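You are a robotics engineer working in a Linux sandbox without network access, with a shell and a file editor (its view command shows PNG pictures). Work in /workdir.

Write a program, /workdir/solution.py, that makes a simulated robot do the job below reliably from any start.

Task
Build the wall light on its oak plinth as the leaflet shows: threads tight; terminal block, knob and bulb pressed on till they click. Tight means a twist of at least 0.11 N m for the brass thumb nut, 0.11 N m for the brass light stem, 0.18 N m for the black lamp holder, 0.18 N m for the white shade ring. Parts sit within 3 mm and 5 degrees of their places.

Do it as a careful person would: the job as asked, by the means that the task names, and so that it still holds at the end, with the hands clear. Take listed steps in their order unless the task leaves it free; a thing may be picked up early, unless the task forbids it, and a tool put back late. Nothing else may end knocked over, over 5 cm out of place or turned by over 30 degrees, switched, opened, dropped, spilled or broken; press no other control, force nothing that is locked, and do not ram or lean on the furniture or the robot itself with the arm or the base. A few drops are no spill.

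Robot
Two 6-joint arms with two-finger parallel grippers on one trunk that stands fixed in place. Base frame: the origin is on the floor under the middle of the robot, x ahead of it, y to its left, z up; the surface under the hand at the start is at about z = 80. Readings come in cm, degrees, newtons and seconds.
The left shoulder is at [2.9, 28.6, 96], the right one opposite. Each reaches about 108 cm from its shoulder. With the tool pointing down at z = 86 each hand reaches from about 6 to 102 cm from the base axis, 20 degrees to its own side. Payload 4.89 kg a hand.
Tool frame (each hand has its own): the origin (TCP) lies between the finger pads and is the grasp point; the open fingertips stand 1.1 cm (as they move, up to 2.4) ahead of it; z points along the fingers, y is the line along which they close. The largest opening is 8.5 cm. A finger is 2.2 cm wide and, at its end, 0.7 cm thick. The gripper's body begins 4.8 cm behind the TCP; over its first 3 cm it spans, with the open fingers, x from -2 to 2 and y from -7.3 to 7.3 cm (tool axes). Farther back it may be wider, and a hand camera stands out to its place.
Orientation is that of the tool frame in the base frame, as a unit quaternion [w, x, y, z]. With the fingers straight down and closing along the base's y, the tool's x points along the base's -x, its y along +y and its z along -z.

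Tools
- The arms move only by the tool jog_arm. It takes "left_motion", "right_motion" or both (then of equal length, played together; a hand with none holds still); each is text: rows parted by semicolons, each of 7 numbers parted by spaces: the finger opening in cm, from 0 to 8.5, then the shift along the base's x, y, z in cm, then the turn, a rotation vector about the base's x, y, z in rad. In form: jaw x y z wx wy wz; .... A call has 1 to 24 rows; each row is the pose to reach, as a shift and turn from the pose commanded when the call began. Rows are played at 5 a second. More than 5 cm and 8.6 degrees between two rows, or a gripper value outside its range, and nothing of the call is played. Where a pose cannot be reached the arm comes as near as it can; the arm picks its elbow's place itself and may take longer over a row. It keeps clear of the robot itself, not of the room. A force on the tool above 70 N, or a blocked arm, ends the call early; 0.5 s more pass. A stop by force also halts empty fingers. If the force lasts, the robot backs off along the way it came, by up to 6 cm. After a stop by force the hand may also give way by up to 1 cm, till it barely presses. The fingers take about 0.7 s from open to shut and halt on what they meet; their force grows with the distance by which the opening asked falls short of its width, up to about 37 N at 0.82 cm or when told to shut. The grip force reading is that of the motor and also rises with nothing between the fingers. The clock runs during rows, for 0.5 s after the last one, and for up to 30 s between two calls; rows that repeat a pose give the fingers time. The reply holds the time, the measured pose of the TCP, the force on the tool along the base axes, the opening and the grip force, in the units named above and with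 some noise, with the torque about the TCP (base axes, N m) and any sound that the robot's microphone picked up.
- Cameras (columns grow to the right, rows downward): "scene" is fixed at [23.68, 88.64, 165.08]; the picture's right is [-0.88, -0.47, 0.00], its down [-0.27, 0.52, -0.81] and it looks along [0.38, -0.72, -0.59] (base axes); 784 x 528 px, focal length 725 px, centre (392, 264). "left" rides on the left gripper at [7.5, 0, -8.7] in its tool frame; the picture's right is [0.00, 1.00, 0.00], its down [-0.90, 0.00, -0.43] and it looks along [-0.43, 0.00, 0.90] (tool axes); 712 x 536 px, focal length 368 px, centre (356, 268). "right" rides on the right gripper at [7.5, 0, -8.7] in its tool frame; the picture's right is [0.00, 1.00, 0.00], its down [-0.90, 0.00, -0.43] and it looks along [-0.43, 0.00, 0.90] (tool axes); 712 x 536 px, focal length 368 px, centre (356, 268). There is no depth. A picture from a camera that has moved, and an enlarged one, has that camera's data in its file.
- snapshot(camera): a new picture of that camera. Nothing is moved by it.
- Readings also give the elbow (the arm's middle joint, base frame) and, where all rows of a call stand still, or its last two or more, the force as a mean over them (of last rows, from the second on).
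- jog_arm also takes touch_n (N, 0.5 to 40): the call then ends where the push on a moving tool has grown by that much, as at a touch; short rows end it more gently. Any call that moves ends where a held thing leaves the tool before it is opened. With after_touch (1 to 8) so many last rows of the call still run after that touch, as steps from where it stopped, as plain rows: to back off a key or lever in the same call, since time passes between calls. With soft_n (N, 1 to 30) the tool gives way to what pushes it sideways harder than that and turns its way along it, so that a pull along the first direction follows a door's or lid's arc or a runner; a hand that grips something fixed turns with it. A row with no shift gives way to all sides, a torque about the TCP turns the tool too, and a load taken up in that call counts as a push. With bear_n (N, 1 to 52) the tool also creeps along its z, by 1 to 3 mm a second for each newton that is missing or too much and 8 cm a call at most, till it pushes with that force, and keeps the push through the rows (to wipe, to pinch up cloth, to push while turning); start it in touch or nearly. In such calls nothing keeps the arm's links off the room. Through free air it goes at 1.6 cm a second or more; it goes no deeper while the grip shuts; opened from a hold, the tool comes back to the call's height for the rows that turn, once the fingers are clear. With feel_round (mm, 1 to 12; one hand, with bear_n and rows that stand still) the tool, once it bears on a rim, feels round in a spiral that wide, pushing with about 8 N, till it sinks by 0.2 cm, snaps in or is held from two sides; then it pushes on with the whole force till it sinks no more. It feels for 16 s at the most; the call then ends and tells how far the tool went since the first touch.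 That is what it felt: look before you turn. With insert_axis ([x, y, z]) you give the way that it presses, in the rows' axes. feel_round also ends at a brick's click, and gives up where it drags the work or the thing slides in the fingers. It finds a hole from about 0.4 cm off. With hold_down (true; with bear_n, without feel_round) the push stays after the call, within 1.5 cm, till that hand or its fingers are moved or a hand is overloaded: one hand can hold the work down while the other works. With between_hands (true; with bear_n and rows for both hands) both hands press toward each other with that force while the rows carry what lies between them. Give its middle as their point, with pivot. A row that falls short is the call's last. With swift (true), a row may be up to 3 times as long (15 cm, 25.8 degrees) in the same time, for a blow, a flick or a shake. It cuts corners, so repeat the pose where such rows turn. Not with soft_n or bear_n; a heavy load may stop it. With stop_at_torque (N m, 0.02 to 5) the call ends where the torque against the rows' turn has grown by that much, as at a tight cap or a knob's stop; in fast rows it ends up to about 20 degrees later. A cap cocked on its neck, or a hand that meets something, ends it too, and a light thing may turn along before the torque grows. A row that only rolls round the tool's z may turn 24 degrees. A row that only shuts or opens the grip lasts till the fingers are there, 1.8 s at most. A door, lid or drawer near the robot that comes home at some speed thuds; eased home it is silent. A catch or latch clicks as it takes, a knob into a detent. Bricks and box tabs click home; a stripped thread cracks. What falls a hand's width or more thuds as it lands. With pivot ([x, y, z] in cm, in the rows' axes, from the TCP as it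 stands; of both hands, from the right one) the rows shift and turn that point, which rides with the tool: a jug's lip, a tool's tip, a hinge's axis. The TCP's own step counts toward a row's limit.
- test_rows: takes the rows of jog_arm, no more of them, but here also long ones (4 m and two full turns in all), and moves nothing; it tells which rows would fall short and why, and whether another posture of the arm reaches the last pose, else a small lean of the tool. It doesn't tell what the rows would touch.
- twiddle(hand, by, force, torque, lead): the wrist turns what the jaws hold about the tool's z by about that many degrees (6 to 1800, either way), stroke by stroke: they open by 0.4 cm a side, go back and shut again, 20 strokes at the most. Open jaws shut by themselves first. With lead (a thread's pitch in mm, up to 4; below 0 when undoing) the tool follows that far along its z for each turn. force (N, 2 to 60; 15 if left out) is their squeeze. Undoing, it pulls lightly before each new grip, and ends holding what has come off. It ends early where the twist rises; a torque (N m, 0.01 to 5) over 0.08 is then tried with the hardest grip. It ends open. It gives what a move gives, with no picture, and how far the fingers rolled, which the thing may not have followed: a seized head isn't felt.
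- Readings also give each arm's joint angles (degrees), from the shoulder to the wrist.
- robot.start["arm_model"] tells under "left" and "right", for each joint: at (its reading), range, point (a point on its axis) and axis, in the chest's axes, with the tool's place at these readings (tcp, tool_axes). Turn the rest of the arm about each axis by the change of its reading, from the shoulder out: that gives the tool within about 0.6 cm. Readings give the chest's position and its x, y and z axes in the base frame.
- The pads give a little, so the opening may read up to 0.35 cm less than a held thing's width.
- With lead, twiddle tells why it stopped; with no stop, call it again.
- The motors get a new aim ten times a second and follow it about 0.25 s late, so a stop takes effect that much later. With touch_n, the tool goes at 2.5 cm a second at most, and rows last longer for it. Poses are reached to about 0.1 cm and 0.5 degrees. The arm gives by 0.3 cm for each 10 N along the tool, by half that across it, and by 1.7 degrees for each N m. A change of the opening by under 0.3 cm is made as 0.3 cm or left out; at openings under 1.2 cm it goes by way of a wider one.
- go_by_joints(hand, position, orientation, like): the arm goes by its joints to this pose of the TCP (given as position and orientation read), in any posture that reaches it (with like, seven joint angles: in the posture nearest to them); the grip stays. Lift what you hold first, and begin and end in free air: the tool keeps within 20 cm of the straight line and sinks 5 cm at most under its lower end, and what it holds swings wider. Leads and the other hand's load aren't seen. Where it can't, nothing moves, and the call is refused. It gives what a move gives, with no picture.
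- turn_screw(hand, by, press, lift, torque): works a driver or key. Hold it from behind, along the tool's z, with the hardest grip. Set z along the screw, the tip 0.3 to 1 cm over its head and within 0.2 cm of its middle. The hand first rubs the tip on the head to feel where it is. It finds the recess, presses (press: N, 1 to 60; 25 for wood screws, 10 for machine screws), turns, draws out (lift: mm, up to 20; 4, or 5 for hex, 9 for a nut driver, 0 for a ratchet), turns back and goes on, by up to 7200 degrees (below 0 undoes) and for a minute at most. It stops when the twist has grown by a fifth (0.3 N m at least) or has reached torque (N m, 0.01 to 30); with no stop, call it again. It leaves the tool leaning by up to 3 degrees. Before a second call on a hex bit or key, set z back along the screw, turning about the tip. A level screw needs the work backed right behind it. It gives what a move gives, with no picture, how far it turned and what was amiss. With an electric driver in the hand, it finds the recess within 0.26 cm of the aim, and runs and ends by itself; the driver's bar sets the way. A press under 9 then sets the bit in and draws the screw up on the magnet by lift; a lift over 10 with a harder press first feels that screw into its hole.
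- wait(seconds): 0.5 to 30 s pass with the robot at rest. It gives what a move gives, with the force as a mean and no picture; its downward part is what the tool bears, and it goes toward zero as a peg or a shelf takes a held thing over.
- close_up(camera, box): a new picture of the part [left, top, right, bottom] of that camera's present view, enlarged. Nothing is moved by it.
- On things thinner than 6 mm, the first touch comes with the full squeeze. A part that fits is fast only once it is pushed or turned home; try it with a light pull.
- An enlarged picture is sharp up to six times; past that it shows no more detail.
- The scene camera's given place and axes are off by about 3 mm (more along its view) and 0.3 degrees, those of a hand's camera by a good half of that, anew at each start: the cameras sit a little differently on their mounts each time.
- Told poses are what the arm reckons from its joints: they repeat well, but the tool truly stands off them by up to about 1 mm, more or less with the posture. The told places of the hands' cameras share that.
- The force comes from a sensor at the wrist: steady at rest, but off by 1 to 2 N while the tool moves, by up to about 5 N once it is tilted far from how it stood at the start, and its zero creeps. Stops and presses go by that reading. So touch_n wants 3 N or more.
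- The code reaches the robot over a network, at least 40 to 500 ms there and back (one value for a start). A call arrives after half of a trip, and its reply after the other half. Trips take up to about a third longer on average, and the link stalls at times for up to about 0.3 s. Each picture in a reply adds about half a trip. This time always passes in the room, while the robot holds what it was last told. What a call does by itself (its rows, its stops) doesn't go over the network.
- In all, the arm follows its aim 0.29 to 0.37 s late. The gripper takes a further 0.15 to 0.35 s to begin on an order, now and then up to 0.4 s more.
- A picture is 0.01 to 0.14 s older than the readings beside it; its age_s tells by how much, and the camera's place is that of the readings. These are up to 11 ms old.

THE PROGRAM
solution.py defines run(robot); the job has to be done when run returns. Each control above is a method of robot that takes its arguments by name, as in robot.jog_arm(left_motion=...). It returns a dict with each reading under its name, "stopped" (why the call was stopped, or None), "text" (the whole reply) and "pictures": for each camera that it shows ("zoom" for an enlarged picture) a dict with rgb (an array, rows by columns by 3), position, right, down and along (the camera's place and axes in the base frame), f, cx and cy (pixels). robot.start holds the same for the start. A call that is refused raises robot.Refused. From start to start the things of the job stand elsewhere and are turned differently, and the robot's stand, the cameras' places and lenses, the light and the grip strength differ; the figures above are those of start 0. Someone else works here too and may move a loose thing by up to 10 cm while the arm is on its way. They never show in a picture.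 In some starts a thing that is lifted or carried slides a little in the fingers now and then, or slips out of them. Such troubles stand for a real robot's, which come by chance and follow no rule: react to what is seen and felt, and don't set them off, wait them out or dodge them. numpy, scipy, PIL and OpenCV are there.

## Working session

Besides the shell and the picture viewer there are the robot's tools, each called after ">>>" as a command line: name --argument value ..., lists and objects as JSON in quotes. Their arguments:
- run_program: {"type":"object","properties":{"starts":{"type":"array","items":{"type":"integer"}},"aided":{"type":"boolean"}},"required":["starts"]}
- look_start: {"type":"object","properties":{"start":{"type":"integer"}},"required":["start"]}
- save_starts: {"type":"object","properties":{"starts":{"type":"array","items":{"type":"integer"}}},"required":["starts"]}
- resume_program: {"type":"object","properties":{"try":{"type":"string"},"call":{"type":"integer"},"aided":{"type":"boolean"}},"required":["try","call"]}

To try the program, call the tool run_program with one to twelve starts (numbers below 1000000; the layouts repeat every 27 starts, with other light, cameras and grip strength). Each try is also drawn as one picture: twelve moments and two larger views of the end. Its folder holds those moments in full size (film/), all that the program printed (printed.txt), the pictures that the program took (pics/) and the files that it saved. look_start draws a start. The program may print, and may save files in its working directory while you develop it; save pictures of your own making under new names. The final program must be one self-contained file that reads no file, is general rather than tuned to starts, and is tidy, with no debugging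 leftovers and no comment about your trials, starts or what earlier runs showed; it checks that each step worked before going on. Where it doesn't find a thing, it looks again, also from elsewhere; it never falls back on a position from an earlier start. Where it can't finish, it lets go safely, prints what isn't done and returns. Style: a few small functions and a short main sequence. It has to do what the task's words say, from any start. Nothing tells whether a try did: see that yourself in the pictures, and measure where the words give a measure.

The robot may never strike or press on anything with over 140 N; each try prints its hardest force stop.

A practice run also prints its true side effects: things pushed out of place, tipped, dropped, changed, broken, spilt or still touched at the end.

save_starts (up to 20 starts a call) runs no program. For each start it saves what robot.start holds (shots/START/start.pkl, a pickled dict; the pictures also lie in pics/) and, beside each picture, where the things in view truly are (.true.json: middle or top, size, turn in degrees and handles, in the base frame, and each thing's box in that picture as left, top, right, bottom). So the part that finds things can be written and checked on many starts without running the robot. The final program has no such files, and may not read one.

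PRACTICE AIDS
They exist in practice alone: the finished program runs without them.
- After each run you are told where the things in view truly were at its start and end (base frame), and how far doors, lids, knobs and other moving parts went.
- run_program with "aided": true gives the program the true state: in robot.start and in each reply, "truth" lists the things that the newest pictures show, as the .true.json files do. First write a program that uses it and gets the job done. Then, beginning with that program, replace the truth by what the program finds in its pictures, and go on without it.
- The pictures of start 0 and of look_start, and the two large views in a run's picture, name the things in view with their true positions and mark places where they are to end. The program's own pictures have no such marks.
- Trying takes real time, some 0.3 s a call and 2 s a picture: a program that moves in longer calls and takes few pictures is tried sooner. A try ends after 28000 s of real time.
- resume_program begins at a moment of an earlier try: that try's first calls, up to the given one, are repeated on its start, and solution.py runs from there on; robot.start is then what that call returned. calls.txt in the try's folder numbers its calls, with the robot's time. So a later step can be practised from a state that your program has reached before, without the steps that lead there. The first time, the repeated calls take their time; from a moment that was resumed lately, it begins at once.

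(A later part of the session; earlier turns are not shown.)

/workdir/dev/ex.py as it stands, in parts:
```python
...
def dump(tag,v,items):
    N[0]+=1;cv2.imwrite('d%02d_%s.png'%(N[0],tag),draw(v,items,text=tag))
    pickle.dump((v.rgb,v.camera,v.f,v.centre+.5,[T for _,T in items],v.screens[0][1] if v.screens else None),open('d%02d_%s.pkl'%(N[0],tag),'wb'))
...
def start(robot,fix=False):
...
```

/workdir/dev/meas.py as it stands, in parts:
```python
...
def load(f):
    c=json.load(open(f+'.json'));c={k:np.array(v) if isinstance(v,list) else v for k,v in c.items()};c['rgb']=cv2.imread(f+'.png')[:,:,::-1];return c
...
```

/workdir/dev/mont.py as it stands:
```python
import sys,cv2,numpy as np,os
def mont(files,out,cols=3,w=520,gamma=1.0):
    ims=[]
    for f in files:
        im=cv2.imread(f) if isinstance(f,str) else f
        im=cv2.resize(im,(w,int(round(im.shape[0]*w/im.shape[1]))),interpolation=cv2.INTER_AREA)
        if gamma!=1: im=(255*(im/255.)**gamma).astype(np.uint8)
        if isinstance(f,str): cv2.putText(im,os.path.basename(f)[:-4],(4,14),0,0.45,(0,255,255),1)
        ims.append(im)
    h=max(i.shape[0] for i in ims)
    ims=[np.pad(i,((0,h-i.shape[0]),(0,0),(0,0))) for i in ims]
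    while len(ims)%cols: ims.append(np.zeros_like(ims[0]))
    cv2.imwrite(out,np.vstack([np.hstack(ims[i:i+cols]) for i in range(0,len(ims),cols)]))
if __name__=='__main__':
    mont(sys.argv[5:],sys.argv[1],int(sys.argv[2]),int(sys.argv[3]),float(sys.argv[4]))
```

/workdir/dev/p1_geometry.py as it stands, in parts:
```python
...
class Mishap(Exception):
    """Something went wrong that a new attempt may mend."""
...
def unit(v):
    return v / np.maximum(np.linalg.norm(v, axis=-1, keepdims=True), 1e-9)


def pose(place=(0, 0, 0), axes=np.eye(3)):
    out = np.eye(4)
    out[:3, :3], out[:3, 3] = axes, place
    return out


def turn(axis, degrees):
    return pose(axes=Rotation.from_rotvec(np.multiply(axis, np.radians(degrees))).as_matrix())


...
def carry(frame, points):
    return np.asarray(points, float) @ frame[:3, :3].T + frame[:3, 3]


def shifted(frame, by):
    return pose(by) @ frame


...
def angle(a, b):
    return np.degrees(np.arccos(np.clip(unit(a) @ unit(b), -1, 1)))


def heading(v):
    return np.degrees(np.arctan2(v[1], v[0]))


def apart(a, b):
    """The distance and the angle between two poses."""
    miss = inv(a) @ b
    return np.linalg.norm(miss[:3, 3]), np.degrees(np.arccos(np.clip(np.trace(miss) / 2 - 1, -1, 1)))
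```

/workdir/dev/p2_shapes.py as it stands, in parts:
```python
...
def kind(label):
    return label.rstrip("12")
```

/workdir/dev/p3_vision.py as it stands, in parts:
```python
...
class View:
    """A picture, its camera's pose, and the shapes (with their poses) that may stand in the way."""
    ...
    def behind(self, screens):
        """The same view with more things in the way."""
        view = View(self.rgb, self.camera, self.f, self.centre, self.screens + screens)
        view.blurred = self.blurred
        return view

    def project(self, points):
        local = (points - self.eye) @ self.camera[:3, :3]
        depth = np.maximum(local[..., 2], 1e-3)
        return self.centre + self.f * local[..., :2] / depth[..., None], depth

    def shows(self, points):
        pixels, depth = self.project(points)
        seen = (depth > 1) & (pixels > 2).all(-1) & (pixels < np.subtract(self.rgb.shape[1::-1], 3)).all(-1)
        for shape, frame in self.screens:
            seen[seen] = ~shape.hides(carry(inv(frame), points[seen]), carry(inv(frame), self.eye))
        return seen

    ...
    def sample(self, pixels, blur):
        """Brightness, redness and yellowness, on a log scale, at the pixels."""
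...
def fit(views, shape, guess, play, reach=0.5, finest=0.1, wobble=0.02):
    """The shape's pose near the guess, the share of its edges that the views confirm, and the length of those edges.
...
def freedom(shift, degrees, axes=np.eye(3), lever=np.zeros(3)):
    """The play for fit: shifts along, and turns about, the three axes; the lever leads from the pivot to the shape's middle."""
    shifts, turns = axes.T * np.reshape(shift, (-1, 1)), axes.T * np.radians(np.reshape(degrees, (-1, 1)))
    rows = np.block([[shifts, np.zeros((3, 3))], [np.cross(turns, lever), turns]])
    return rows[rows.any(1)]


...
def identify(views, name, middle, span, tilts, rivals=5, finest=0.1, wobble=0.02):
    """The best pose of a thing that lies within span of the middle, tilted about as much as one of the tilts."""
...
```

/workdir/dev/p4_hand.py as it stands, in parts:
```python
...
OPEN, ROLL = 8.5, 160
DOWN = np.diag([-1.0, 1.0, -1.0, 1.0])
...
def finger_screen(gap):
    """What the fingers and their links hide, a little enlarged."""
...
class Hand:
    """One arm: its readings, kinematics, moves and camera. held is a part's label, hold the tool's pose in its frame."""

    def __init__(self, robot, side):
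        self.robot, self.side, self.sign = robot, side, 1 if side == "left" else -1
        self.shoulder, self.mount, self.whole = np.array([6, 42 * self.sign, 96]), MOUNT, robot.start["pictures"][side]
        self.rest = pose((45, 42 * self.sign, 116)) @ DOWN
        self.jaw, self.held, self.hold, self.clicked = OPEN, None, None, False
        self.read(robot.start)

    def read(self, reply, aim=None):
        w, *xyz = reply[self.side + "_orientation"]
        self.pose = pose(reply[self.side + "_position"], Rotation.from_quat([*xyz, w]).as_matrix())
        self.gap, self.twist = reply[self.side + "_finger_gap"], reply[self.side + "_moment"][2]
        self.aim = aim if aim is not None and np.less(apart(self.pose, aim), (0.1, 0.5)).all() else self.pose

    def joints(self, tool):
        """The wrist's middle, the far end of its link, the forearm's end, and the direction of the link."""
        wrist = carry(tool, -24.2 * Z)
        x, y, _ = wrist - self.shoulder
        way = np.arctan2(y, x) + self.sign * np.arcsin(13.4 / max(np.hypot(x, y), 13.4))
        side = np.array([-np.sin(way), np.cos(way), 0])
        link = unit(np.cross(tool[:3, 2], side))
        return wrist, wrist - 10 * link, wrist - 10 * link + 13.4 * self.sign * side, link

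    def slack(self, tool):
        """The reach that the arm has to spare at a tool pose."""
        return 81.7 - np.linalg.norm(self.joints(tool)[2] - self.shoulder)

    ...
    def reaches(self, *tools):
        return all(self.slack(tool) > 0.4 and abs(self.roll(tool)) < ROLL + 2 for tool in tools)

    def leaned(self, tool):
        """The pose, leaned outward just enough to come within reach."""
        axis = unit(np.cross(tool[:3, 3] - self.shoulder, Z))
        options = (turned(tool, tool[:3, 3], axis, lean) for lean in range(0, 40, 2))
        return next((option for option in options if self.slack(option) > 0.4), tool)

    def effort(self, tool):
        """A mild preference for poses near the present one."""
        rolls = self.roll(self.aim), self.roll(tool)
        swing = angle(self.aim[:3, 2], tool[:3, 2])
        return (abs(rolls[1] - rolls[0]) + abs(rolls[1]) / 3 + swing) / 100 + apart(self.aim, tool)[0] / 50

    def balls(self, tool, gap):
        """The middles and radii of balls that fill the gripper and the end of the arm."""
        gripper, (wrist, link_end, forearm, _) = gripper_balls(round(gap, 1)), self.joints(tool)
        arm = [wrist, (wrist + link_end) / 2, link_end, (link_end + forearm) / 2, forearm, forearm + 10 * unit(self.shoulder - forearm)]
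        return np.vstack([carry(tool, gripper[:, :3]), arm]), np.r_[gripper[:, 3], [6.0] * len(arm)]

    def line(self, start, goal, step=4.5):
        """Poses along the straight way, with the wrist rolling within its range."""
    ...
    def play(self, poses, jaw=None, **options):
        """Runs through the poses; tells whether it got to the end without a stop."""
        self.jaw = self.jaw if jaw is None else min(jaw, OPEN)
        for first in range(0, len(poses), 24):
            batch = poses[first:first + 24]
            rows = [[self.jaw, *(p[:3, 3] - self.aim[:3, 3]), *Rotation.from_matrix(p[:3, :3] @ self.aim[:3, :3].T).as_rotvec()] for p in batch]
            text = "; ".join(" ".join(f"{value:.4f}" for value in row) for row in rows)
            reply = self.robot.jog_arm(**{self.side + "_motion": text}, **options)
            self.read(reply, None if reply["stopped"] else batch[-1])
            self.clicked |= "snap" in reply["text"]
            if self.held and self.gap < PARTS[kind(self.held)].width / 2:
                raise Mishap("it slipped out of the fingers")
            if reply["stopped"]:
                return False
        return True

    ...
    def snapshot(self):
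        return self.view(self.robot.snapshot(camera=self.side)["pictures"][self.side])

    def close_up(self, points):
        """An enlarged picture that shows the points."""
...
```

```bash
cd /workdir/dev; 
python3 - <<'E'
s=open('p4_hand.py').read()
s=s.replace('''camera. held is a part's label, hold the tool's pose in its frame."""''','''camera. While it has a part, held is its label and grasp tells how."""''')
s=s.replace("self.jaw, self.held, self.hold, self.clicked = OPEN, None, None, False","self.jaw, self.held, self.grasp, self.clicked = OPEN, None, None, False")
s=s.replace("self.gap < PARTS[kind(self.held)].width / 2","self.gap < self.grasp.width / 2")
s=s.replace('''    def joints(self, tool):''','''    def part(self):
        """The pose of the held part."""
        return self.pose @ inv(self.grasp.hold)

    def joints(self, tool):''')
open('p4_hand.py','w').write(s)
E
cat > p5_find.py <<'E'
from p4_hand import *
# ---------------------------------------------------------------- reading wide pictures

CELL = 0.25
GROUND = np.stack(np.meshgrid(np.arange(32, 104, CELL), np.arange(-64, 64, CELL), [TABLE + 1.8], indexing="ij"), -1)[:, :, 0]

# How each thing stands out from its surroundings: colours (brightness, redness, yellowness), inner and outer radius.
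BRASS, BLACK, WHITE = [(-0.6, 0.1, 0.6), (0, 0.3, 0.7)], [(-0.5, -0.05, -0.08)], [(0.25, 0, -0.03)]
PATCHES = dict(plinth=([(0, 0.3, 0.45)], 0, 8.5), rose=(BRASS, 0, 5.5), shade=([(-0.5, -0.6, 0)], 0, 7), cup=(BRASS, 0, 2.2),
               stem=(BRASS, 0, 2), nut=(BRASS, 0, 0.9), holder=(BLACK, 0, 1.9), knob=(BLACK, 0, 1.4), bulb=(WHITE, 0, 2.2),
               ring=(WHITE, 1.5, 2.1), block=([(0.2, 0.5, 0.5), (0.4, 0.05, 0.05)], 0, 1.2))


def spots(views, name):
    """Places where a patch of the thing's colour and size stands out, with how clearly, the clearest first."""
    colours, hole, radius = PATCHES[name]
    total, weights = 0, 0.2
    for view in views:
        seen = ndimage.binary_erosion(view.shows(GROUND[::4, ::4]), border_value=1)
        weight = np.kron(seen, np.ones((4, 4))) * unit(view.eye - GROUND)[..., 2] ** 6
        flat = np.clip((view.sample(view.project(GROUND)[0], 0.8) - [4.3, 0, 0]) * 80 + 128, 0, 255).astype(np.uint8)
        contrast = (flat.astype(np.float32) - cv2.medianBlur(flat, int(min(5 * radius, 30) / CELL) | 1)) / 80
        along = contrast @ unit(np.array(colours)).T
        aside = np.sqrt(np.maximum((contrast ** 2).sum(2, keepdims=True) - along ** 2, 0))
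        likeness = np.maximum((along - 0.7 * aside) / np.linalg.norm(colours, axis=1), 0).max(2)
        total, weights = total + weight * np.tanh(likeness), weights + weight
    distance = np.hypot(*np.mgrid[-48:49, -48:49]) * CELL
    inner = (distance >= hole) & (distance <= radius)
    outer = ~inner & (distance < 1.3 * radius + 0.6)
    clarity = cv2.filter2D(total / weights, -1, inner / inner.sum() - outer / outer.sum())
    peaks = (clarity == ndimage.maximum_filter(clarity, int(2 * radius / CELL))) & (clarity > 0.1)
    return sorted(zip(GROUND[peaks], clarity[peaks]), key=lambda spot: -spot[1])


def rough_match(views, name, place):
    """The thing's pose at a spot, from the nearest wide views."""
    around = place + 2 * np.array([X, -X, Y, -Y])
    views = sorted(views, key=lambda view: np.linalg.norm(view.eye - place) - 10 * view.shows(around).sum())[:4]
    tilts = dict(plinth=[0], rose=[0], shade=[0], bulb=[0, 70], stem=[0, 90], holder=[0, 90], block=[0, 90]).get(name, [0, 20])
    span = dict(stem=2.5, bulb=2.2).get(name, 1.4 + SHAPES[name].size / 15)
    return identify(views, name, place + 0.15 * SHAPES[name].high[2] * Z, span, tilts, rivals=2, finest=0.25, wobble=0.08)


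def raised_points(left, right):
    """Points that stand above the table, from two pictures taken a sideways step apart."""
    lens, pad = np.array([[left.f, 0, left.centre[0]], [0, left.f, left.centre[1]], [0, 0, 1]]), 176
    aligned = cv2.warpPerspective(right.rgb, lens @ (inv(left.camera) @ right.camera)[:3, :3] @ inv(lens), left.rgb.shape[1::-1])
    pair = [np.pad((255 * (rgb / 255) ** 0.6).astype(np.uint8), ((0, 0), (pad, 0), (0, 0))) for rgb in (left.rgb, aligned)]
    matcher = cv2.StereoSGBM_create(16, pad - 16, 5, 400, 2400, 1, 31, 12, 150, 1, cv2.STEREO_SGBM_MODE_SGBM_3WAY)
    shift = matcher.compute(*pair)[:, pad:] / 16
    texture = abs(cv2.Sobel(cv2.GaussianBlur(pair[0][:, pad:], (0, 0), 1.2), cv2.CV_32F, 1, 0)).max(2)
    v, u = np.nonzero((shift > 16) & (texture > 10))
    depth = left.f * np.linalg.norm(right.eye - left.eye) / shift[v, u]
    points = carry(left.camera, np.column_stack([u, v, np.ones(len(u))]) @ inv(lens).T * depth[:, None])
    points = points[points[:, 2] > TABLE + 1.2]
    for view, (a, b) in itertools.product((left, right), SIGNS):
        points = points[view.shows(points + 0.6 * (a * view.camera[:3, 0] + b * view.camera[:3, 1]))]
    return points


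def solid_points(points):
    """One point for each half centimetre of the larger clusters; stray points are left out."""
    cells = np.floor(points - points.min(0)).astype(int)
    counts = np.zeros(cells.max(0) + 1, int)
    np.add.at(counts, tuple(cells.T), 1)
    clusters = ndimage.label(counts > 3, np.ones((3, 3, 3)))[0]
    cluster = clusters[tuple(cells.T)]
    points = points[(cluster > 0) & (np.bincount(clusters.ravel())[cluster] > 9)]
    return points[np.unique(np.round(points * 2), axis=0, return_index=True)[1]]
E
cat > p6_bench.py <<'E'
from p5_find import *
# ---------------------------------------------------------------- the bench, and moving over it


class Bench:
    """What is known of the work: the lamp's frame, the parts built and loose, and points on everything else."""

    def __init__(self, robot):
        self.hands = [Hand(robot, "left"), Hand(robot, "right")]
        self.lamp, self.built, self.loose, self.clutter, self.misses = None, [], {}, np.zeros((0, 3)), []

    def place(self, label):
        return self.lamp @ pose(PLACES[label])

    def things(self, *but):
        fixed = [] if self.lamp is None else ["board", "plinth", "bracket", "shaft", *self.built]
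        frames = {label: self.place(label) for label in fixed} | self.loose
        return [(SHAPES[kind(label)], frame) for label, frame in frames.items() if label not in but]

    def obstacles(self, *but):
        return cKDTree(np.vstack([self.clutter] + [carry(frame, shape.skin) for shape, frame in self.things(*but)]), balanced_tree=False)


def room(obstacles, middles, radii):
    """The free space around each ball."""
    return np.minimum(obstacles.query(middles, eps=0.1, distance_upper_bound=9)[0], middles[:, 2] - TABLE) - radii


def crowding(obstacles, hand, tool, gap, loaded=False, fingers=1.5):
    """How hemmed in the hand is at a pose: 0 in the open, over 100 where it would hit something."""
    middles, radii = hand.balls(tool, gap)
    if loaded:
        skin = SHAPES[kind(hand.held)].skin
        skin = carry(tool @ inv(hand.grasp.hold), skin[::len(skin) // 100])
        middles, radii = np.vstack([middles, skin]), np.r_[radii, np.full(len(skin), 0.2)]
    free = room(obstacles, middles, radii)
    tight = np.maximum(1 - free / np.where(radii < 1, fingers, 2.5), 0)
    return 3 * tight.max() ** 2 + (tight ** 2).sum() / 10 + 100 * (free.min() < 0.02)


def travel(bench, hand, goal, jaw=None):
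    """Takes the hand to the goal by a way that is clear and no higher than it has to be."""
    obstacles, gap = bench.obstacles(), max(hand.gap, jaw or 0)

    def cost(*points):
        way = [tool for a, b in zip(points, points[1:]) for tool in hand.line(a, b, 2)]
        return sum(0.2 + crowding(obstacles, hand, tool, gap, hand.held) + max(0, TABLE + 9 - tool[2, 3]) / 20 for tool in way[:-1])

    def way_up(tool, height):
        backed = shifted(tool, -12 * X)
        ways = [[*start, hand.leaned(shifted(start[-1], (height - tool[2, 3]) * Z))] for start in ([tool], [tool, backed])]
        return ways[0] if cost(*ways[0]) < 20 else min(ways, key=lambda way: cost(*way))

    low = max(hand.aim[2, 3], goal[2, 3])
    ways = [[hand.aim, goal]] + [way_up(hand.aim, low + rise) + way_up(goal, low + rise)[::-1] for rise in (0, 2, 5, 9, 14, 20, 28)]
    best, way = min(((cost(*way), way) for way in ways), key=lambda option: option[0])
    if best > 100 + 6 * len(way) * 10:
        raise Mishap("there is no clear way for the hand")
    poses = [tool for a, b in zip(way, way[1:]) if not np.allclose(a, b) for tool in hand.line(a, b) + [b]]
    if not hand.play(poses + [goal], jaw):
        raise Mishap("the arm was stopped on its way")


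def take_turn(bench, hand):
    """Sends the other hand to its rest."""
    for other in bench.hands:
        if other is not hand and apart(other.pose, other.rest)[0] > 3:
            travel(bench, other, other.rest, OPEN)


# ---------------------------------------------------------------- looking


def note_part(bench, label, views):
    """Notes the likeliest place of a loose part in wide views; tells whether there was one."""
    name, best = kind(label), 0.05
    others = [carry(frame, shape.skin)[:, :2] for shape, frame in bench.things(label, "board")]
    taken, found = cKDTree(np.vstack(others)), None
    for place, clarity in spots(views, name):
        clarity *= 0.4 ** sum(missed == name and np.linalg.norm((at - place)[:2]) < 2.5 for missed, at in bench.misses)
        if 0.6 * clarity > best and taken.query(place[:2])[0] > 0.4 and place[0] < bench.lamp[0, 3] + 15:
            match = rough_match(views, name, place)
            if clarity * match.score > best and carry(match.pose, SHAPES[name].skin)[:, 2].min() < TABLE + 2:
                best, found = clarity * match.score, match.pose
    if found is not None:
        bench.loose[label] = found
    return found is not None


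def note_scene(bench, views):
    """Notes the lamp, the loose parts and the clutter from pairs of wide views."""
    lamp = max((rough_match(views, "plinth", place) for place, _ in spots(views, "plinth")[:3]), key=merit, default=None)
    if lamp is None or lamp.score < 0.2:
        raise Mishap("the plinth is not in sight")
    bench.lamp, bench.loose = shifted(lamp.pose, (TABLE + PLINTH_TOP - lamp.pose[2, 3]) * Z), {}
    for label in sorted(STEPS, key=lambda label: -SHAPES[kind(label)].size):
        if label not in bench.built:
            note_part(bench, label, views)
    points = np.vstack([raised_points(*pair) for pair in zip(views[::2], views[1::2])])
    off_board = (abs(carry(inv(bench.lamp), points) - SHAPES["board"].middle)[:, :2] > [32, 15]).any(1)
    bench.clutter = np.zeros((0, 3))
    points = solid_points(points[off_board & (bench.obstacles().query(points, distance_upper_bound=2)[0] > 1)])
    unseen = np.mgrid[18:19, -70:70:2, -3:32:2].reshape(3, -1).T + bench.lamp[:3, 3]
    bench.clutter = np.vstack([points, unseen])


def survey(bench):
    """Photographs the whole bench from above with both hands."""
    views = []
    for hand in bench.hands:
        take_turn(bench, hand)
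        for (x, y), side in itertools.product(((54, 22), (78, 12), (78, 42)), (-3, 3)):
            camera = pose((x, y * hand.sign, TABLE + 48)) @ turn(Z, 140 * hand.sign) @ turn(Y, 25) @ DOWN
            travel(bench, hand, camera @ pose((-7.5, side, 8.7)), OPEN)
            views.append(hand.snapshot())
    note_scene(bench, views)


def nearest_hand(bench, point):
    return max(bench.hands, key=lambda hand: hand.slack(pose(point) @ DOWN))


def viewpoints(bench, hand, label, middle, radius):
    """Two tool poses, a sideways step apart, from which a ball of this radius is well seen."""
    obstacles, screens, options = bench.obstacles(label), bench.things(label, "board", "bracket", "shaft"), []
    marks = middle + 0.6 * radius * np.array([X, -X, Y, -Y, 0 * Z])
    turn_round = 130 * sum(missed == kind(label) for missed, _ in bench.misses)
    for yaw, tilt, extra in itertools.product(range(0, 360, 30), (0, 20, 45), (0, 5)):
        distance = radius + 3.5 + extra
        tool = pose(middle) @ turn(Z, yaw) @ turn(Y, tilt) @ DOWN @ pose((0.4 * distance - 4, 0, -distance))
        pair = [hand.leaned(tool @ pose((0, side, 0))) for side in (-2.7, 2.7)]
        if hand.reaches(*pair):
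            wish = 1 - np.cos(np.radians(yaw - turn_round))
            options.append((hand.effort(tool) / 2 + wish + tilt / 20 + extra / 4, pair))
    best, choice = 100, None
    for cost, pair in sorted(options, key=lambda option: option[0]):
        if cost < best:
            cost += sum(crowding(obstacles, hand, tool, OPEN) + 8 * (1 - hand.view(hand.whole, tool).behind(screens).shows(marks).mean()) for tool in pair)
            best, choice = min((best, choice), (cost, pair), key=lambda option: option[0])
    if choice is None:
        raise Mishap("there is no room to look at it")
    return choice


def examine(bench, hand, label):
    """Measures a loose part's pose from close by."""
    name, shape = kind(label), SHAPES[kind(label)]
    middle, views = carry(bench.loose[label], shape.middle), []
    radius = np.linalg.norm(shape.skin - shape.middle, axis=1).max()
    take_turn(bench, hand)
    for tool in viewpoints(bench, hand, label, middle, radius):
        travel(bench, hand, tool, OPEN)
        outline = middle + (radius + 1.3) * np.array([X, -X, Y, -Y]) @ (hand.pose @ hand.mount)[:3, :3].T
        views.append(hand.close_up(outline).behind(bench.things(label, "board")))
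    tilts = dict(rose=[0, 12], shade=[0, 12], block=[0, 17, 34, 90, 180]).get(name, range(0, 181, 15))
    match = identify(views, name, middle, 1.5 if name in ("stem", "bulb") else 1.1, tilts)
    if match.score < 0.36:
        bench.misses.append((name, middle))
        raise Mishap("it is not where it was seen")
    frame = match.pose
    if angle(frame[:3, 2], Z) < 5:
        level = pose(carry(frame, shape.middle)) @ turn(Z, heading(frame[:3, 0])) @ pose(-shape.middle)
        frame = fit(views, shape, level, freedom(0.2, (0, 0, 3 * (name in KEYED))), 0.25).pose
    elif name not in KEYED:
        frame = frame @ turn(Z, heading(frame[2]))
    bench.loose[label] = frame


def find_again(bench, label):
    """Looks for a part around its last known place, and failing that all over the bench."""
    if label in bench.loose:
        middle = np.r_[bench.loose[label][:2, 3], TABLE + 2]
        hand, views = nearest_hand(bench, middle), []
        take_turn(bench, hand)
        for tool in viewpoints(bench, hand, label, middle, 20):
            travel(bench, hand, tool, OPEN)
            views.append(hand.snapshot().behind(bench.things(label, "board")))
        if note_part(bench, label, views):
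            return
    survey(bench)
    if label not in bench.loose:
        raise Mishap("it is not in sight")
E
cat > sv.py <<'E'
from p6_bench import *
from dbg import draw,fmt
import pickle,json,glob,time,sys
STARTS=[108,109,110,111,113,114,116,117,120,122,123,130]
PL=json.load(open('/workdir/dev/plinths.json'));PL['19']=[86,-5]
def old_survey(s):
    return [View(rgb,cam,f,c-.5,[(finger_screen(round(gap,1)),tool)]) for rgb,cam,f,c,tool,gap in pickle.load(open('/workdir/runs/013_start%d/survey.pkl'%s,'rb'))]
NAMES={'brass cover rose':'rose','brass gallery cup':'cup','green enamel shade':'shade','lever terminal block':'block','brass thumb nut':'nut','black dimmer knob':'knob','brass light stem':'stem','black lamp holder':'holder','white shade ring':'ring','opal globe bulb':'bulb'}
def parts(s):
    out=[]
    for f in sorted(glob.glob('/workdir/shots/%d/pics/*.true.json'%(s%27))):
        for t in json.load(open(f))['things']:
            if t['name'] in NAMES and not any(np.allclose(t['centre'],o[1],atol=.3) for o in out): out.append((NAMES[t['name']],np.array(t['centre']),t['yaw'],t['tilt']))
    return out
class Dummy:
    def __init__(s,n=0): s.start=pickle.load(open('/workdir/shots/%d/start.pkl'%n,'rb'))
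def hmap(P,res=.2):
    H=np.full((int(80/res),int(150/res)),np.nan)
    i=((112-P[:,0])/res).astype(int);j=((75-P[:,1])/res).astype(int);k=(i>=0)&(i<H.shape[0])&(j>=0)&(j<H.shape[1])
    o=np.argsort(P[k,2]);H[i[k][o],j[k][o]]=P[k,2][o]
    H=cv2.dilate(np.nan_to_num(H).astype(np.float32),np.ones((2,2)))
    im=cv2.applyColorMap(np.clip(np.sqrt(np.clip(H-79.7,0,30)/30)*255,0,255).astype(np.uint8),cv2.COLORMAP_TURBO);im[H==0]=0
    return im
E
cat > t_scene.py <<'E'
from sv import *
for s in [int(a) for a in sys.argv[1:]]:
    b=Bench(Dummy());t=time.time();note_scene(b,old_survey(s));P=parts(s);o=[]
    for l in STEPS:
        if l not in b.loose: o.append(l+' MISSING');continue
        m=carry(b.loose[l],SHAPES[kind(l)].middle);q=min((q for q in P if q[0]==kind(l)),key=lambda q:np.linalg.norm(q[1]-m))
        o.append('%s %.1f(%.0f/%.0f)'%(l,np.linalg.norm(q[1]-m),angle(b.loose[l][:3,2],Z),q[3]))
    print(s,'%.0fs'%(time.time()-t),(b.lamp[:2,3]-PL[str(s%27)]).round(2),'%.1f'%heading(b.lamp[:3,0]),' '.join(o),flush=True)
    cv2.imwrite('/tmp/h%d.png'%s,hmap(b.obstacles().data));pickle.dump((b.lamp,b.loose,b.clutter),open('/tmp/scene%d.pkl'%s,'wb'))
E
export OMP_NUM_THREADS=1; (python3 t_scene.py 108 109 110 111 113 114 > /tmp/a.txt 2>&1 &  python3 t_scene.py 116 117 120 122 123 130 > /tmp/b.txt 2>&1; wait); cat /tmp/a.txt /tmp/b.txt; python3 mont.py /tmp/s.png 3 660 1 /tmp/h1*.png
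```

```text
108 14s [-0.    2.43] 90.1 block 0.0(3/0) rose 0.4(0/0) nut1 0.1(6/0) nut2 0.2(5/0) knob 0.1(0/0) stem 0.1(91/90) cup 0.3(4/0) holder 0.2(1/0) shade 0.1(0/0) ring 0.0(3/0) bulb 1.1(1/67)
109 18s [0.13 2.45] 90.2 block 0.3(2/0) rose 0.3(0/0) nut1 0.4(11/0) nut2 0.4(9/0) knob 0.2(3/0) stem 22.6(91/90) cup MISSING holder 0.2(2/0) shade 0.2(0/0) ring 0.1(4/0) bulb 0.2(1/0)
110 19s [-0.04  2.44] 89.9 block 0.4(96/32) rose 0.3(0/0) nut1 0.1(4/0) nut2 0.2(5/0) knob 0.1(7/0) stem 0.4(90/90) cup 0.2(9/0) holder 0.2(2/0) shade 0.1(0/0) ring 0.2(5/0) bulb 1.0(1/67)
111 16s [0.   2.52] 90.2 block 0.2(9/0) rose 0.3(0/0) nut1 0.3(4/0) nut2 0.1(6/0) knob 0.1(1/0) stem 0.3(89/90) cup 0.1(5/0) holder 0.1(1/0) shade 0.1(0/0) ring 0.1(2/0) bulb 0.2(4/0)
113 17s [0.03 2.39] 89.9 block 93.7(96/0) rose 0.2(0/0) nut1 0.1(6/0) nut2 0.1(5/0) knob 0.4(2/0) stem 0.2(84/85) cup 0.2(7/0) holder 0.4(1/0) shade 0.4(0/0) ring 0.3(22/24) bulb 1.0(0/67)
114 15s [0.02 2.47] 89.9 block 84.9(93/27) rose 0.1(0/0) nut1 0.1(4/0) nut2 0.1(6/0) knob 0.3(21/23) stem 0.1(100/100) cup 0.1(5/0) holder 0.3(0/0) shade 0.1(0/0) ring 0.0(13/15) bulb 1.0(0/67)
116 19s [-0.09  2.43] 89.9 block 0.4(3/0) rose 0.4(0/0) nut1 0.1(9/0) nut2 0.2(2/0) knob 0.3(7/0) stem 19.4(87/90) cup MISSING holder 0.1(0/0) shade 0.2(0/0) ring 0.3(16/17) bulb 0.1(79/81)
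117 15s [0.01 2.46] 90.0 block 0.1(2/0) rose 0.2(0/0) nut1 0.0(6/0) nut2 0.2(3/0) knob 0.2(2/0) stem 0.2(85/85) cup 0.2(13/16) holder 0.1(1/0) shade 0.2(0/0) ring 0.1(1/0) bulb 1.0(0/67)
120 19s [-0.06  2.45] 89.8 block 0.2(86/90) rose 0.4(0/0) nut1 0.2(6/0) nut2 0.3(5/0) knob 0.1(4/0) stem 40.9(85/90) cup 0.2(3/0) holder 0.4(1/0) shade 0.3(0/0) ring 0.1(17/19) bulb 1.0(0/67)
122 16s [0.07 2.49] 90.0 block 0.5(95/0) rose 0.4(0/0) nut1 0.2(7/0) nut2 0.3(6/0) knob 0.5(18/21) stem 0.3(107/108) cup 0.2(7/0) holder 0.7(80/76) shade 0.1(0/0) ring 0.1(3/0) bulb 0.2(1/0)
123 16s [0.08 2.53] 89.7 block 0.2(5/0) rose 0.3(0/0) nut1 0.2(7/0) nut2 0.1(18/90) knob 0.1(3/0) stem 0.3(89/90) cup 0.2(4/0) holder 0.2(0/0) shade 0.3(0/0) ring 0.1(1/0) bulb 1.0(4/67)
130 14s [-0.07  2.41] 89.8 block 0.2(1/0) rose 0.3(0/0) nut1 0.1(5/0) nut2 0.1(1/0) knob 0.2(6/0) stem 0.2(88/90) cup 0.2(14/12) holder 0.4(75/74) shade 0.2(0/0) ring 0.2(16/19) bulb 0.3(4/0)
```

View /tmp/s.png

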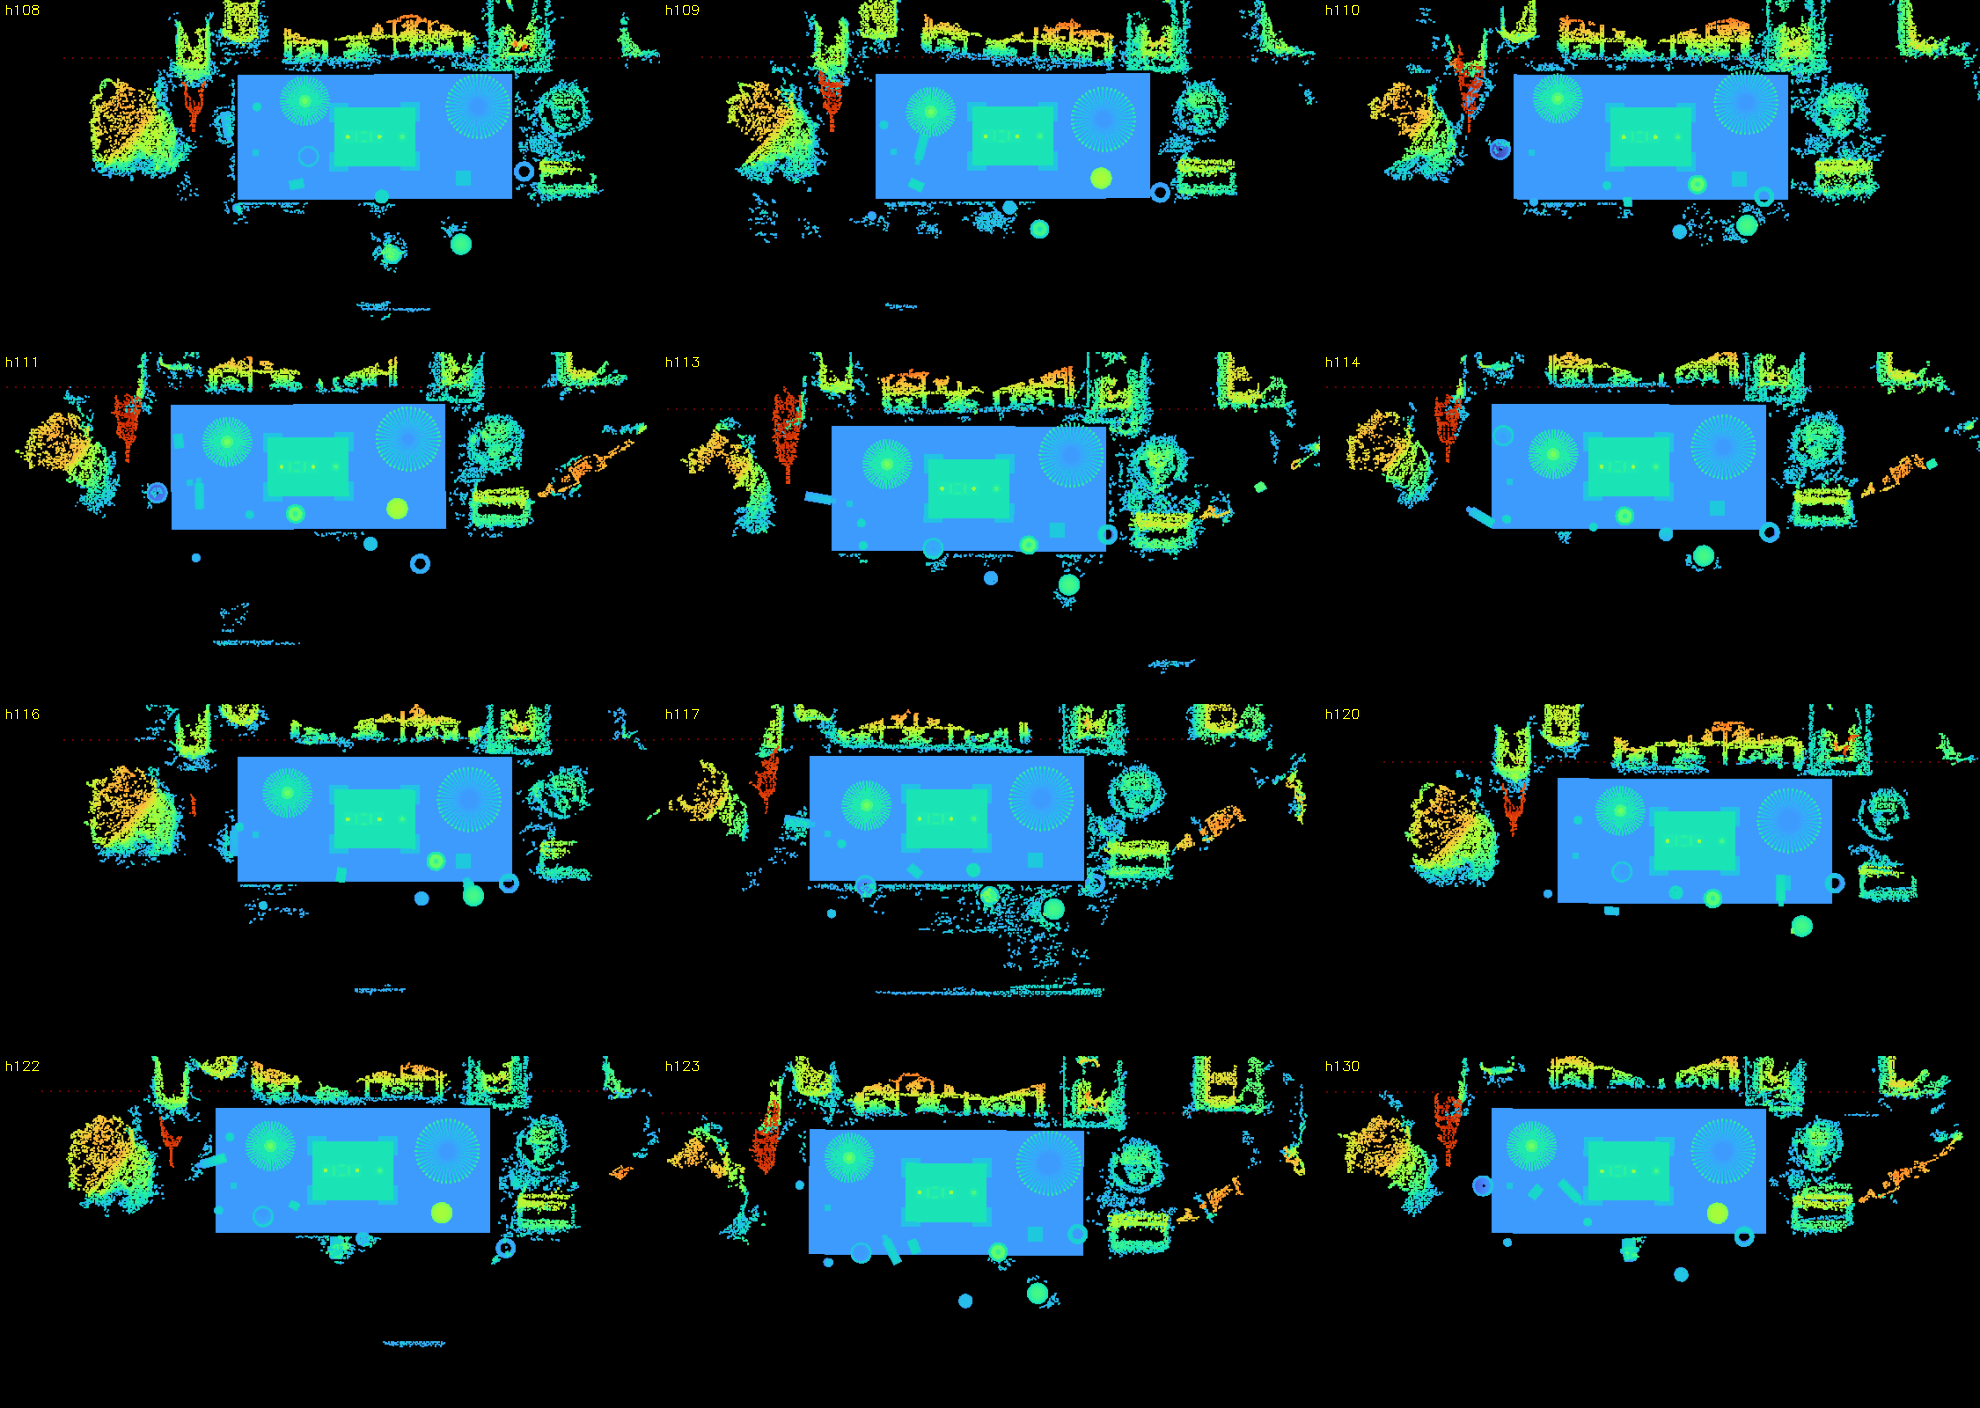

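```bash
cd /workdir/dev; 
python3 - <<'E'
s=open('p5_find.py').read()
s=s.replace('''# How each thing stands out from its surroundings: colours (brightness, redness, yellowness), inner and outer radius.
''','''# How each thing stands out from its surroundings: its colours (brightness, redness, yellowness), radius, hole and length.
Patch = namedtuple("Patch", "colours radius hole length", defaults=(0, 0))
''')
a=s.index('PATCHES = ');b=s.index('def spots')
s=s[:a]+'''PATCHES = dict(plinth=Patch([(0, 0.3, 0.45)], 8.5), rose=Patch(BRASS, 5.5), shade=Patch([(-0.5, -0.6, 0)], 7), cup=Patch(BRASS, 2.2),
               stem=Patch(BRASS, 0.9, length=4.4), holder=Patch(BLACK, 1.9), bulb=Patch(WHITE, 2.2), ring=Patch(WHITE, 2.1, hole=1.5),
               knob=Patch(BLACK, 1.4), nut=Patch(BRASS, 0.9), block=Patch([(0.2, 0.5, 0.5), (0.4, 0.05, 0.05)], 0.9, length=1.2))


def contrast_filters(patch):
    """Filters that set a patch against its rim, one for each way that it may point."""
    x, y = np.mgrid[-48:49, -48:49] * CELL
    for t in np.arange(12 if patch.length else 1) * np.pi / 12:
        distance = np.hypot(np.maximum(abs(x * np.cos(t) + y * np.sin(t)) - patch.length / 2, 0), y * np.cos(t) - x * np.sin(t))
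        inner = (distance >= patch.hole) & (distance <= patch.radius)
        outer = ~inner & (distance < 1.3 * patch.radius + 0.6)
        yield inner / inner.sum() - outer / outer.sum()


'''+s[b:]
a=s.index('    distance = np.hypot(*np.mgrid');b=s.index('    return sorted(zip(GROUND')
s=s[:a]+'''    clarity = np.max([cv2.filter2D(total / weights, -1, kernel) for kernel in contrast_filters(patch)], 0)
    peaks = (clarity == ndimage.maximum_filter(clarity, int(width / CELL))) & (clarity > 0.1)
'''+s[b:]
s=s.replace('''    colours, hole, radius = PATCHES[name]
    total, weights = 0, 0.2''','''    patch, total, weights = PATCHES[name], 0, 0.2
    colours, width = np.array(patch.colours), 2 * patch.radius + patch.length / 2''')
s=s.replace("int(min(5 * radius, 30) / CELL)","int(min(2.5 * width, 30) / CELL)").replace("unit(np.array(colours)).T","unit(colours).T")
s=s.replace("dict(stem=2.5, bulb=2.2).get(name, 1.4 + SHAPES[name].size / 15)","2.2 if name == \"bulb\" else 1.4 + SHAPES[name].size / 15")
s=s.replace("    points = points[points[:, 2] > TABLE + 1.2]\n","""    low = abs(points[:, 2] - TABLE) < 1.5
    points = points[points[:, 2] > np.median(np.r_[points[low, 2], TABLE]) + 1.5]
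""")
s=s.replace("bulb=[0, 70], stem=[0, 90], holder=[0, 90], block=[0, 90])","bulb=[0, 70], stem=[0, 90], holder=[0, 90], block=[0, 25, 90])")
open('p5_find.py','w').write(s)
s=open('p6_bench.py').read()
s=s.replace('''    for label in sorted(STEPS, key=lambda label: -SHAPES[kind(label)].size):
        if label not in bench.built:
''','''    for name, label in itertools.product(PATCHES, STEPS):
        if kind(label) == name and label not in bench.built:
''')
s=s.replace('''        if 0.6 * clarity > best and''','''        clarity /= 1 + (np.linalg.norm(place - bench.lamp[:3, 3]) / 50) ** 8
        if 0.6 * clarity > best and''')
s=s.replace('''        for (x, y), side in itertools.product(((54, 22), (78, 12), (78, 42)), (-3, 3)):
            camera = pose((x, y * hand.sign, TABLE + 48)) @ turn(Z, 140 * hand.sign) @ turn(Y, 25) @ DOWN
''','''        for (x, y, yaw, tilt), side in itertools.product(STATIONS, (-3, 3)):
            camera = pose((x, y * hand.sign, TABLE + 48)) @ turn(Z, yaw * hand.sign) @ turn(Y, tilt) @ DOWN
''')
s=s.replace('''# ---------------------------------------------------------------- looking
''','''# ---------------------------------------------------------------- looking

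STATIONS = (62, 34, 0, -28), (54, 22, 140, 25), (78, 12, 140, 25), (78, 42, 140, 25)  # the camera's x and y, the tool's yaw and tilt
''')
open('p6_bench.py','w').write(s)
E
export OMP_NUM_THREADS=1; (python3 t_scene.py 108 109 110 111 113 114 > /tmp/a.txt 2>&1 &  python3 t_scene.py 116 117 120 122 123 130 > /tmp/b.txt 2>&1; wait); cat /tmp/a.txt /tmp/b.txt; python3 mont.py /tmp/s.png 3 660 1 /tmp/h1*.png
```

```text
108 14s [-0.    2.43] 90.1 block 0.0(3/0) rose 0.4(0/0) nut1 0.1(6/0) nut2 0.2(5/0) knob 0.1(0/0) stem 0.1(91/90) cup 0.3(4/0) holder 0.2(1/0) shade 0.1(0/0) ring 0.0(3/0) bulb 1.1(1/67)
109 15s [0.13 2.45] 90.2 block 0.3(5/0) rose 0.3(0/0) nut1 0.4(11/0) nut2 0.4(9/0) knob 0.2(3/0) stem 0.3(88/90) cup 0.2(2/0) holder 0.2(2/0) shade 0.2(0/0) ring 0.1(4/0) bulb 0.2(1/0)
110 17s [-0.04  2.44] 89.9 block 0.2(32/32) rose 0.3(0/0) nut1 0.1(4/0) nut2 0.2(5/0) knob 0.1(7/0) stem 0.2(90/90) cup 0.2(9/0) holder 0.2(2/0) shade 0.1(0/0) ring 0.2(5/0) bulb 1.0(1/67)
111 15s [0.   2.52] 90.2 block 0.2(9/0) rose 0.3(0/0) nut1 0.3(4/0) nut2 0.1(6/0) knob 0.1(1/0) stem 0.4(89/90) cup 0.1(5/0) holder 0.1(1/0) shade 0.1(0/0) ring 0.1(2/0) bulb 0.2(4/0)
113 14s [0.03 2.39] 89.9 block 0.1(0/0) rose 0.2(0/0) nut1 0.1(6/0) nut2 0.1(5/0) knob 0.4(2/0) stem 0.1(85/85) cup 0.2(7/0) holder 0.4(1/0) shade 0.4(0/0) ring 0.3(22/24) bulb 1.0(0/67)
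114 13s [0.02 2.47] 89.9 block 0.1(26/27) rose 0.1(0/0) nut1 0.1(4/0) nut2 0.1(6/0) knob 0.3(21/23) stem 0.4(93/100) cup 0.1(5/0) holder 0.3(0/0) shade 0.1(0/0) ring 0.0(13/15) bulb 1.0(0/67)
116 15s [-0.09  2.43] 89.9 block 0.5(2/0) rose 0.4(0/0) nut1 0.1(9/0) nut2 0.2(2/0) knob 0.3(7/0) stem 0.1(90/90) cup 0.1(22/14) holder 0.1(0/0) shade 0.2(0/0) ring 0.3(16/17) bulb 0.1(79/81)
117 15s [0.01 2.46] 90.0 block 0.1(2/0) rose 0.2(0/0) nut1 0.0(6/0) nut2 0.2(3/0) knob 0.2(2/0) stem 0.2(85/85) cup 0.2(13/16) holder 0.1(1/0) shade 0.2(0/0) ring 0.1(1/0) bulb 1.0(0/67)
120 15s [-0.06  2.45] 89.8 block 0.1(100/90) rose 0.4(0/0) nut1 0.2(6/0) nut2 0.3(5/0) knob 0.1(4/0) stem 0.2(91/90) cup 0.2(3/0) holder 0.4(1/0) shade 0.3(0/0) ring 0.1(17/19) bulb 1.0(0/67)
122 14s [0.07 2.49] 90.0 block 0.4(3/0) rose 0.4(0/0) nut1 0.2(7/0) nut2 0.3(6/0) knob 0.5(18/21) stem 0.3(107/108) cup 0.2(7/0) holder 0.7(80/76) shade 0.1(0/0) ring 0.1(3/0) bulb 0.2(1/0)
123 15s [0.08 2.53] 89.7 block 0.2(5/0) rose 0.3(0/0) nut1 0.2(7/0) nut2 0.1(18/90) knob 0.1(3/0) stem 0.2(91/90) cup 0.2(4/0) holder 0.2(0/0) shade 0.3(0/0) ring 0.1(1/0) bulb 1.0(4/67)
130 14s [-0.07  2.41] 89.8 block 0.2(1/0) rose 0.3(0/0) nut1 0.1(5/0) nut2 0.1(1/0) knob 0.2(6/0) stem 0.2(88/90) cup 0.2(14/12) holder 0.4(75/74) shade 0.2(0/0) ring 0.2(16/19) bulb 0.3(4/0)
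```

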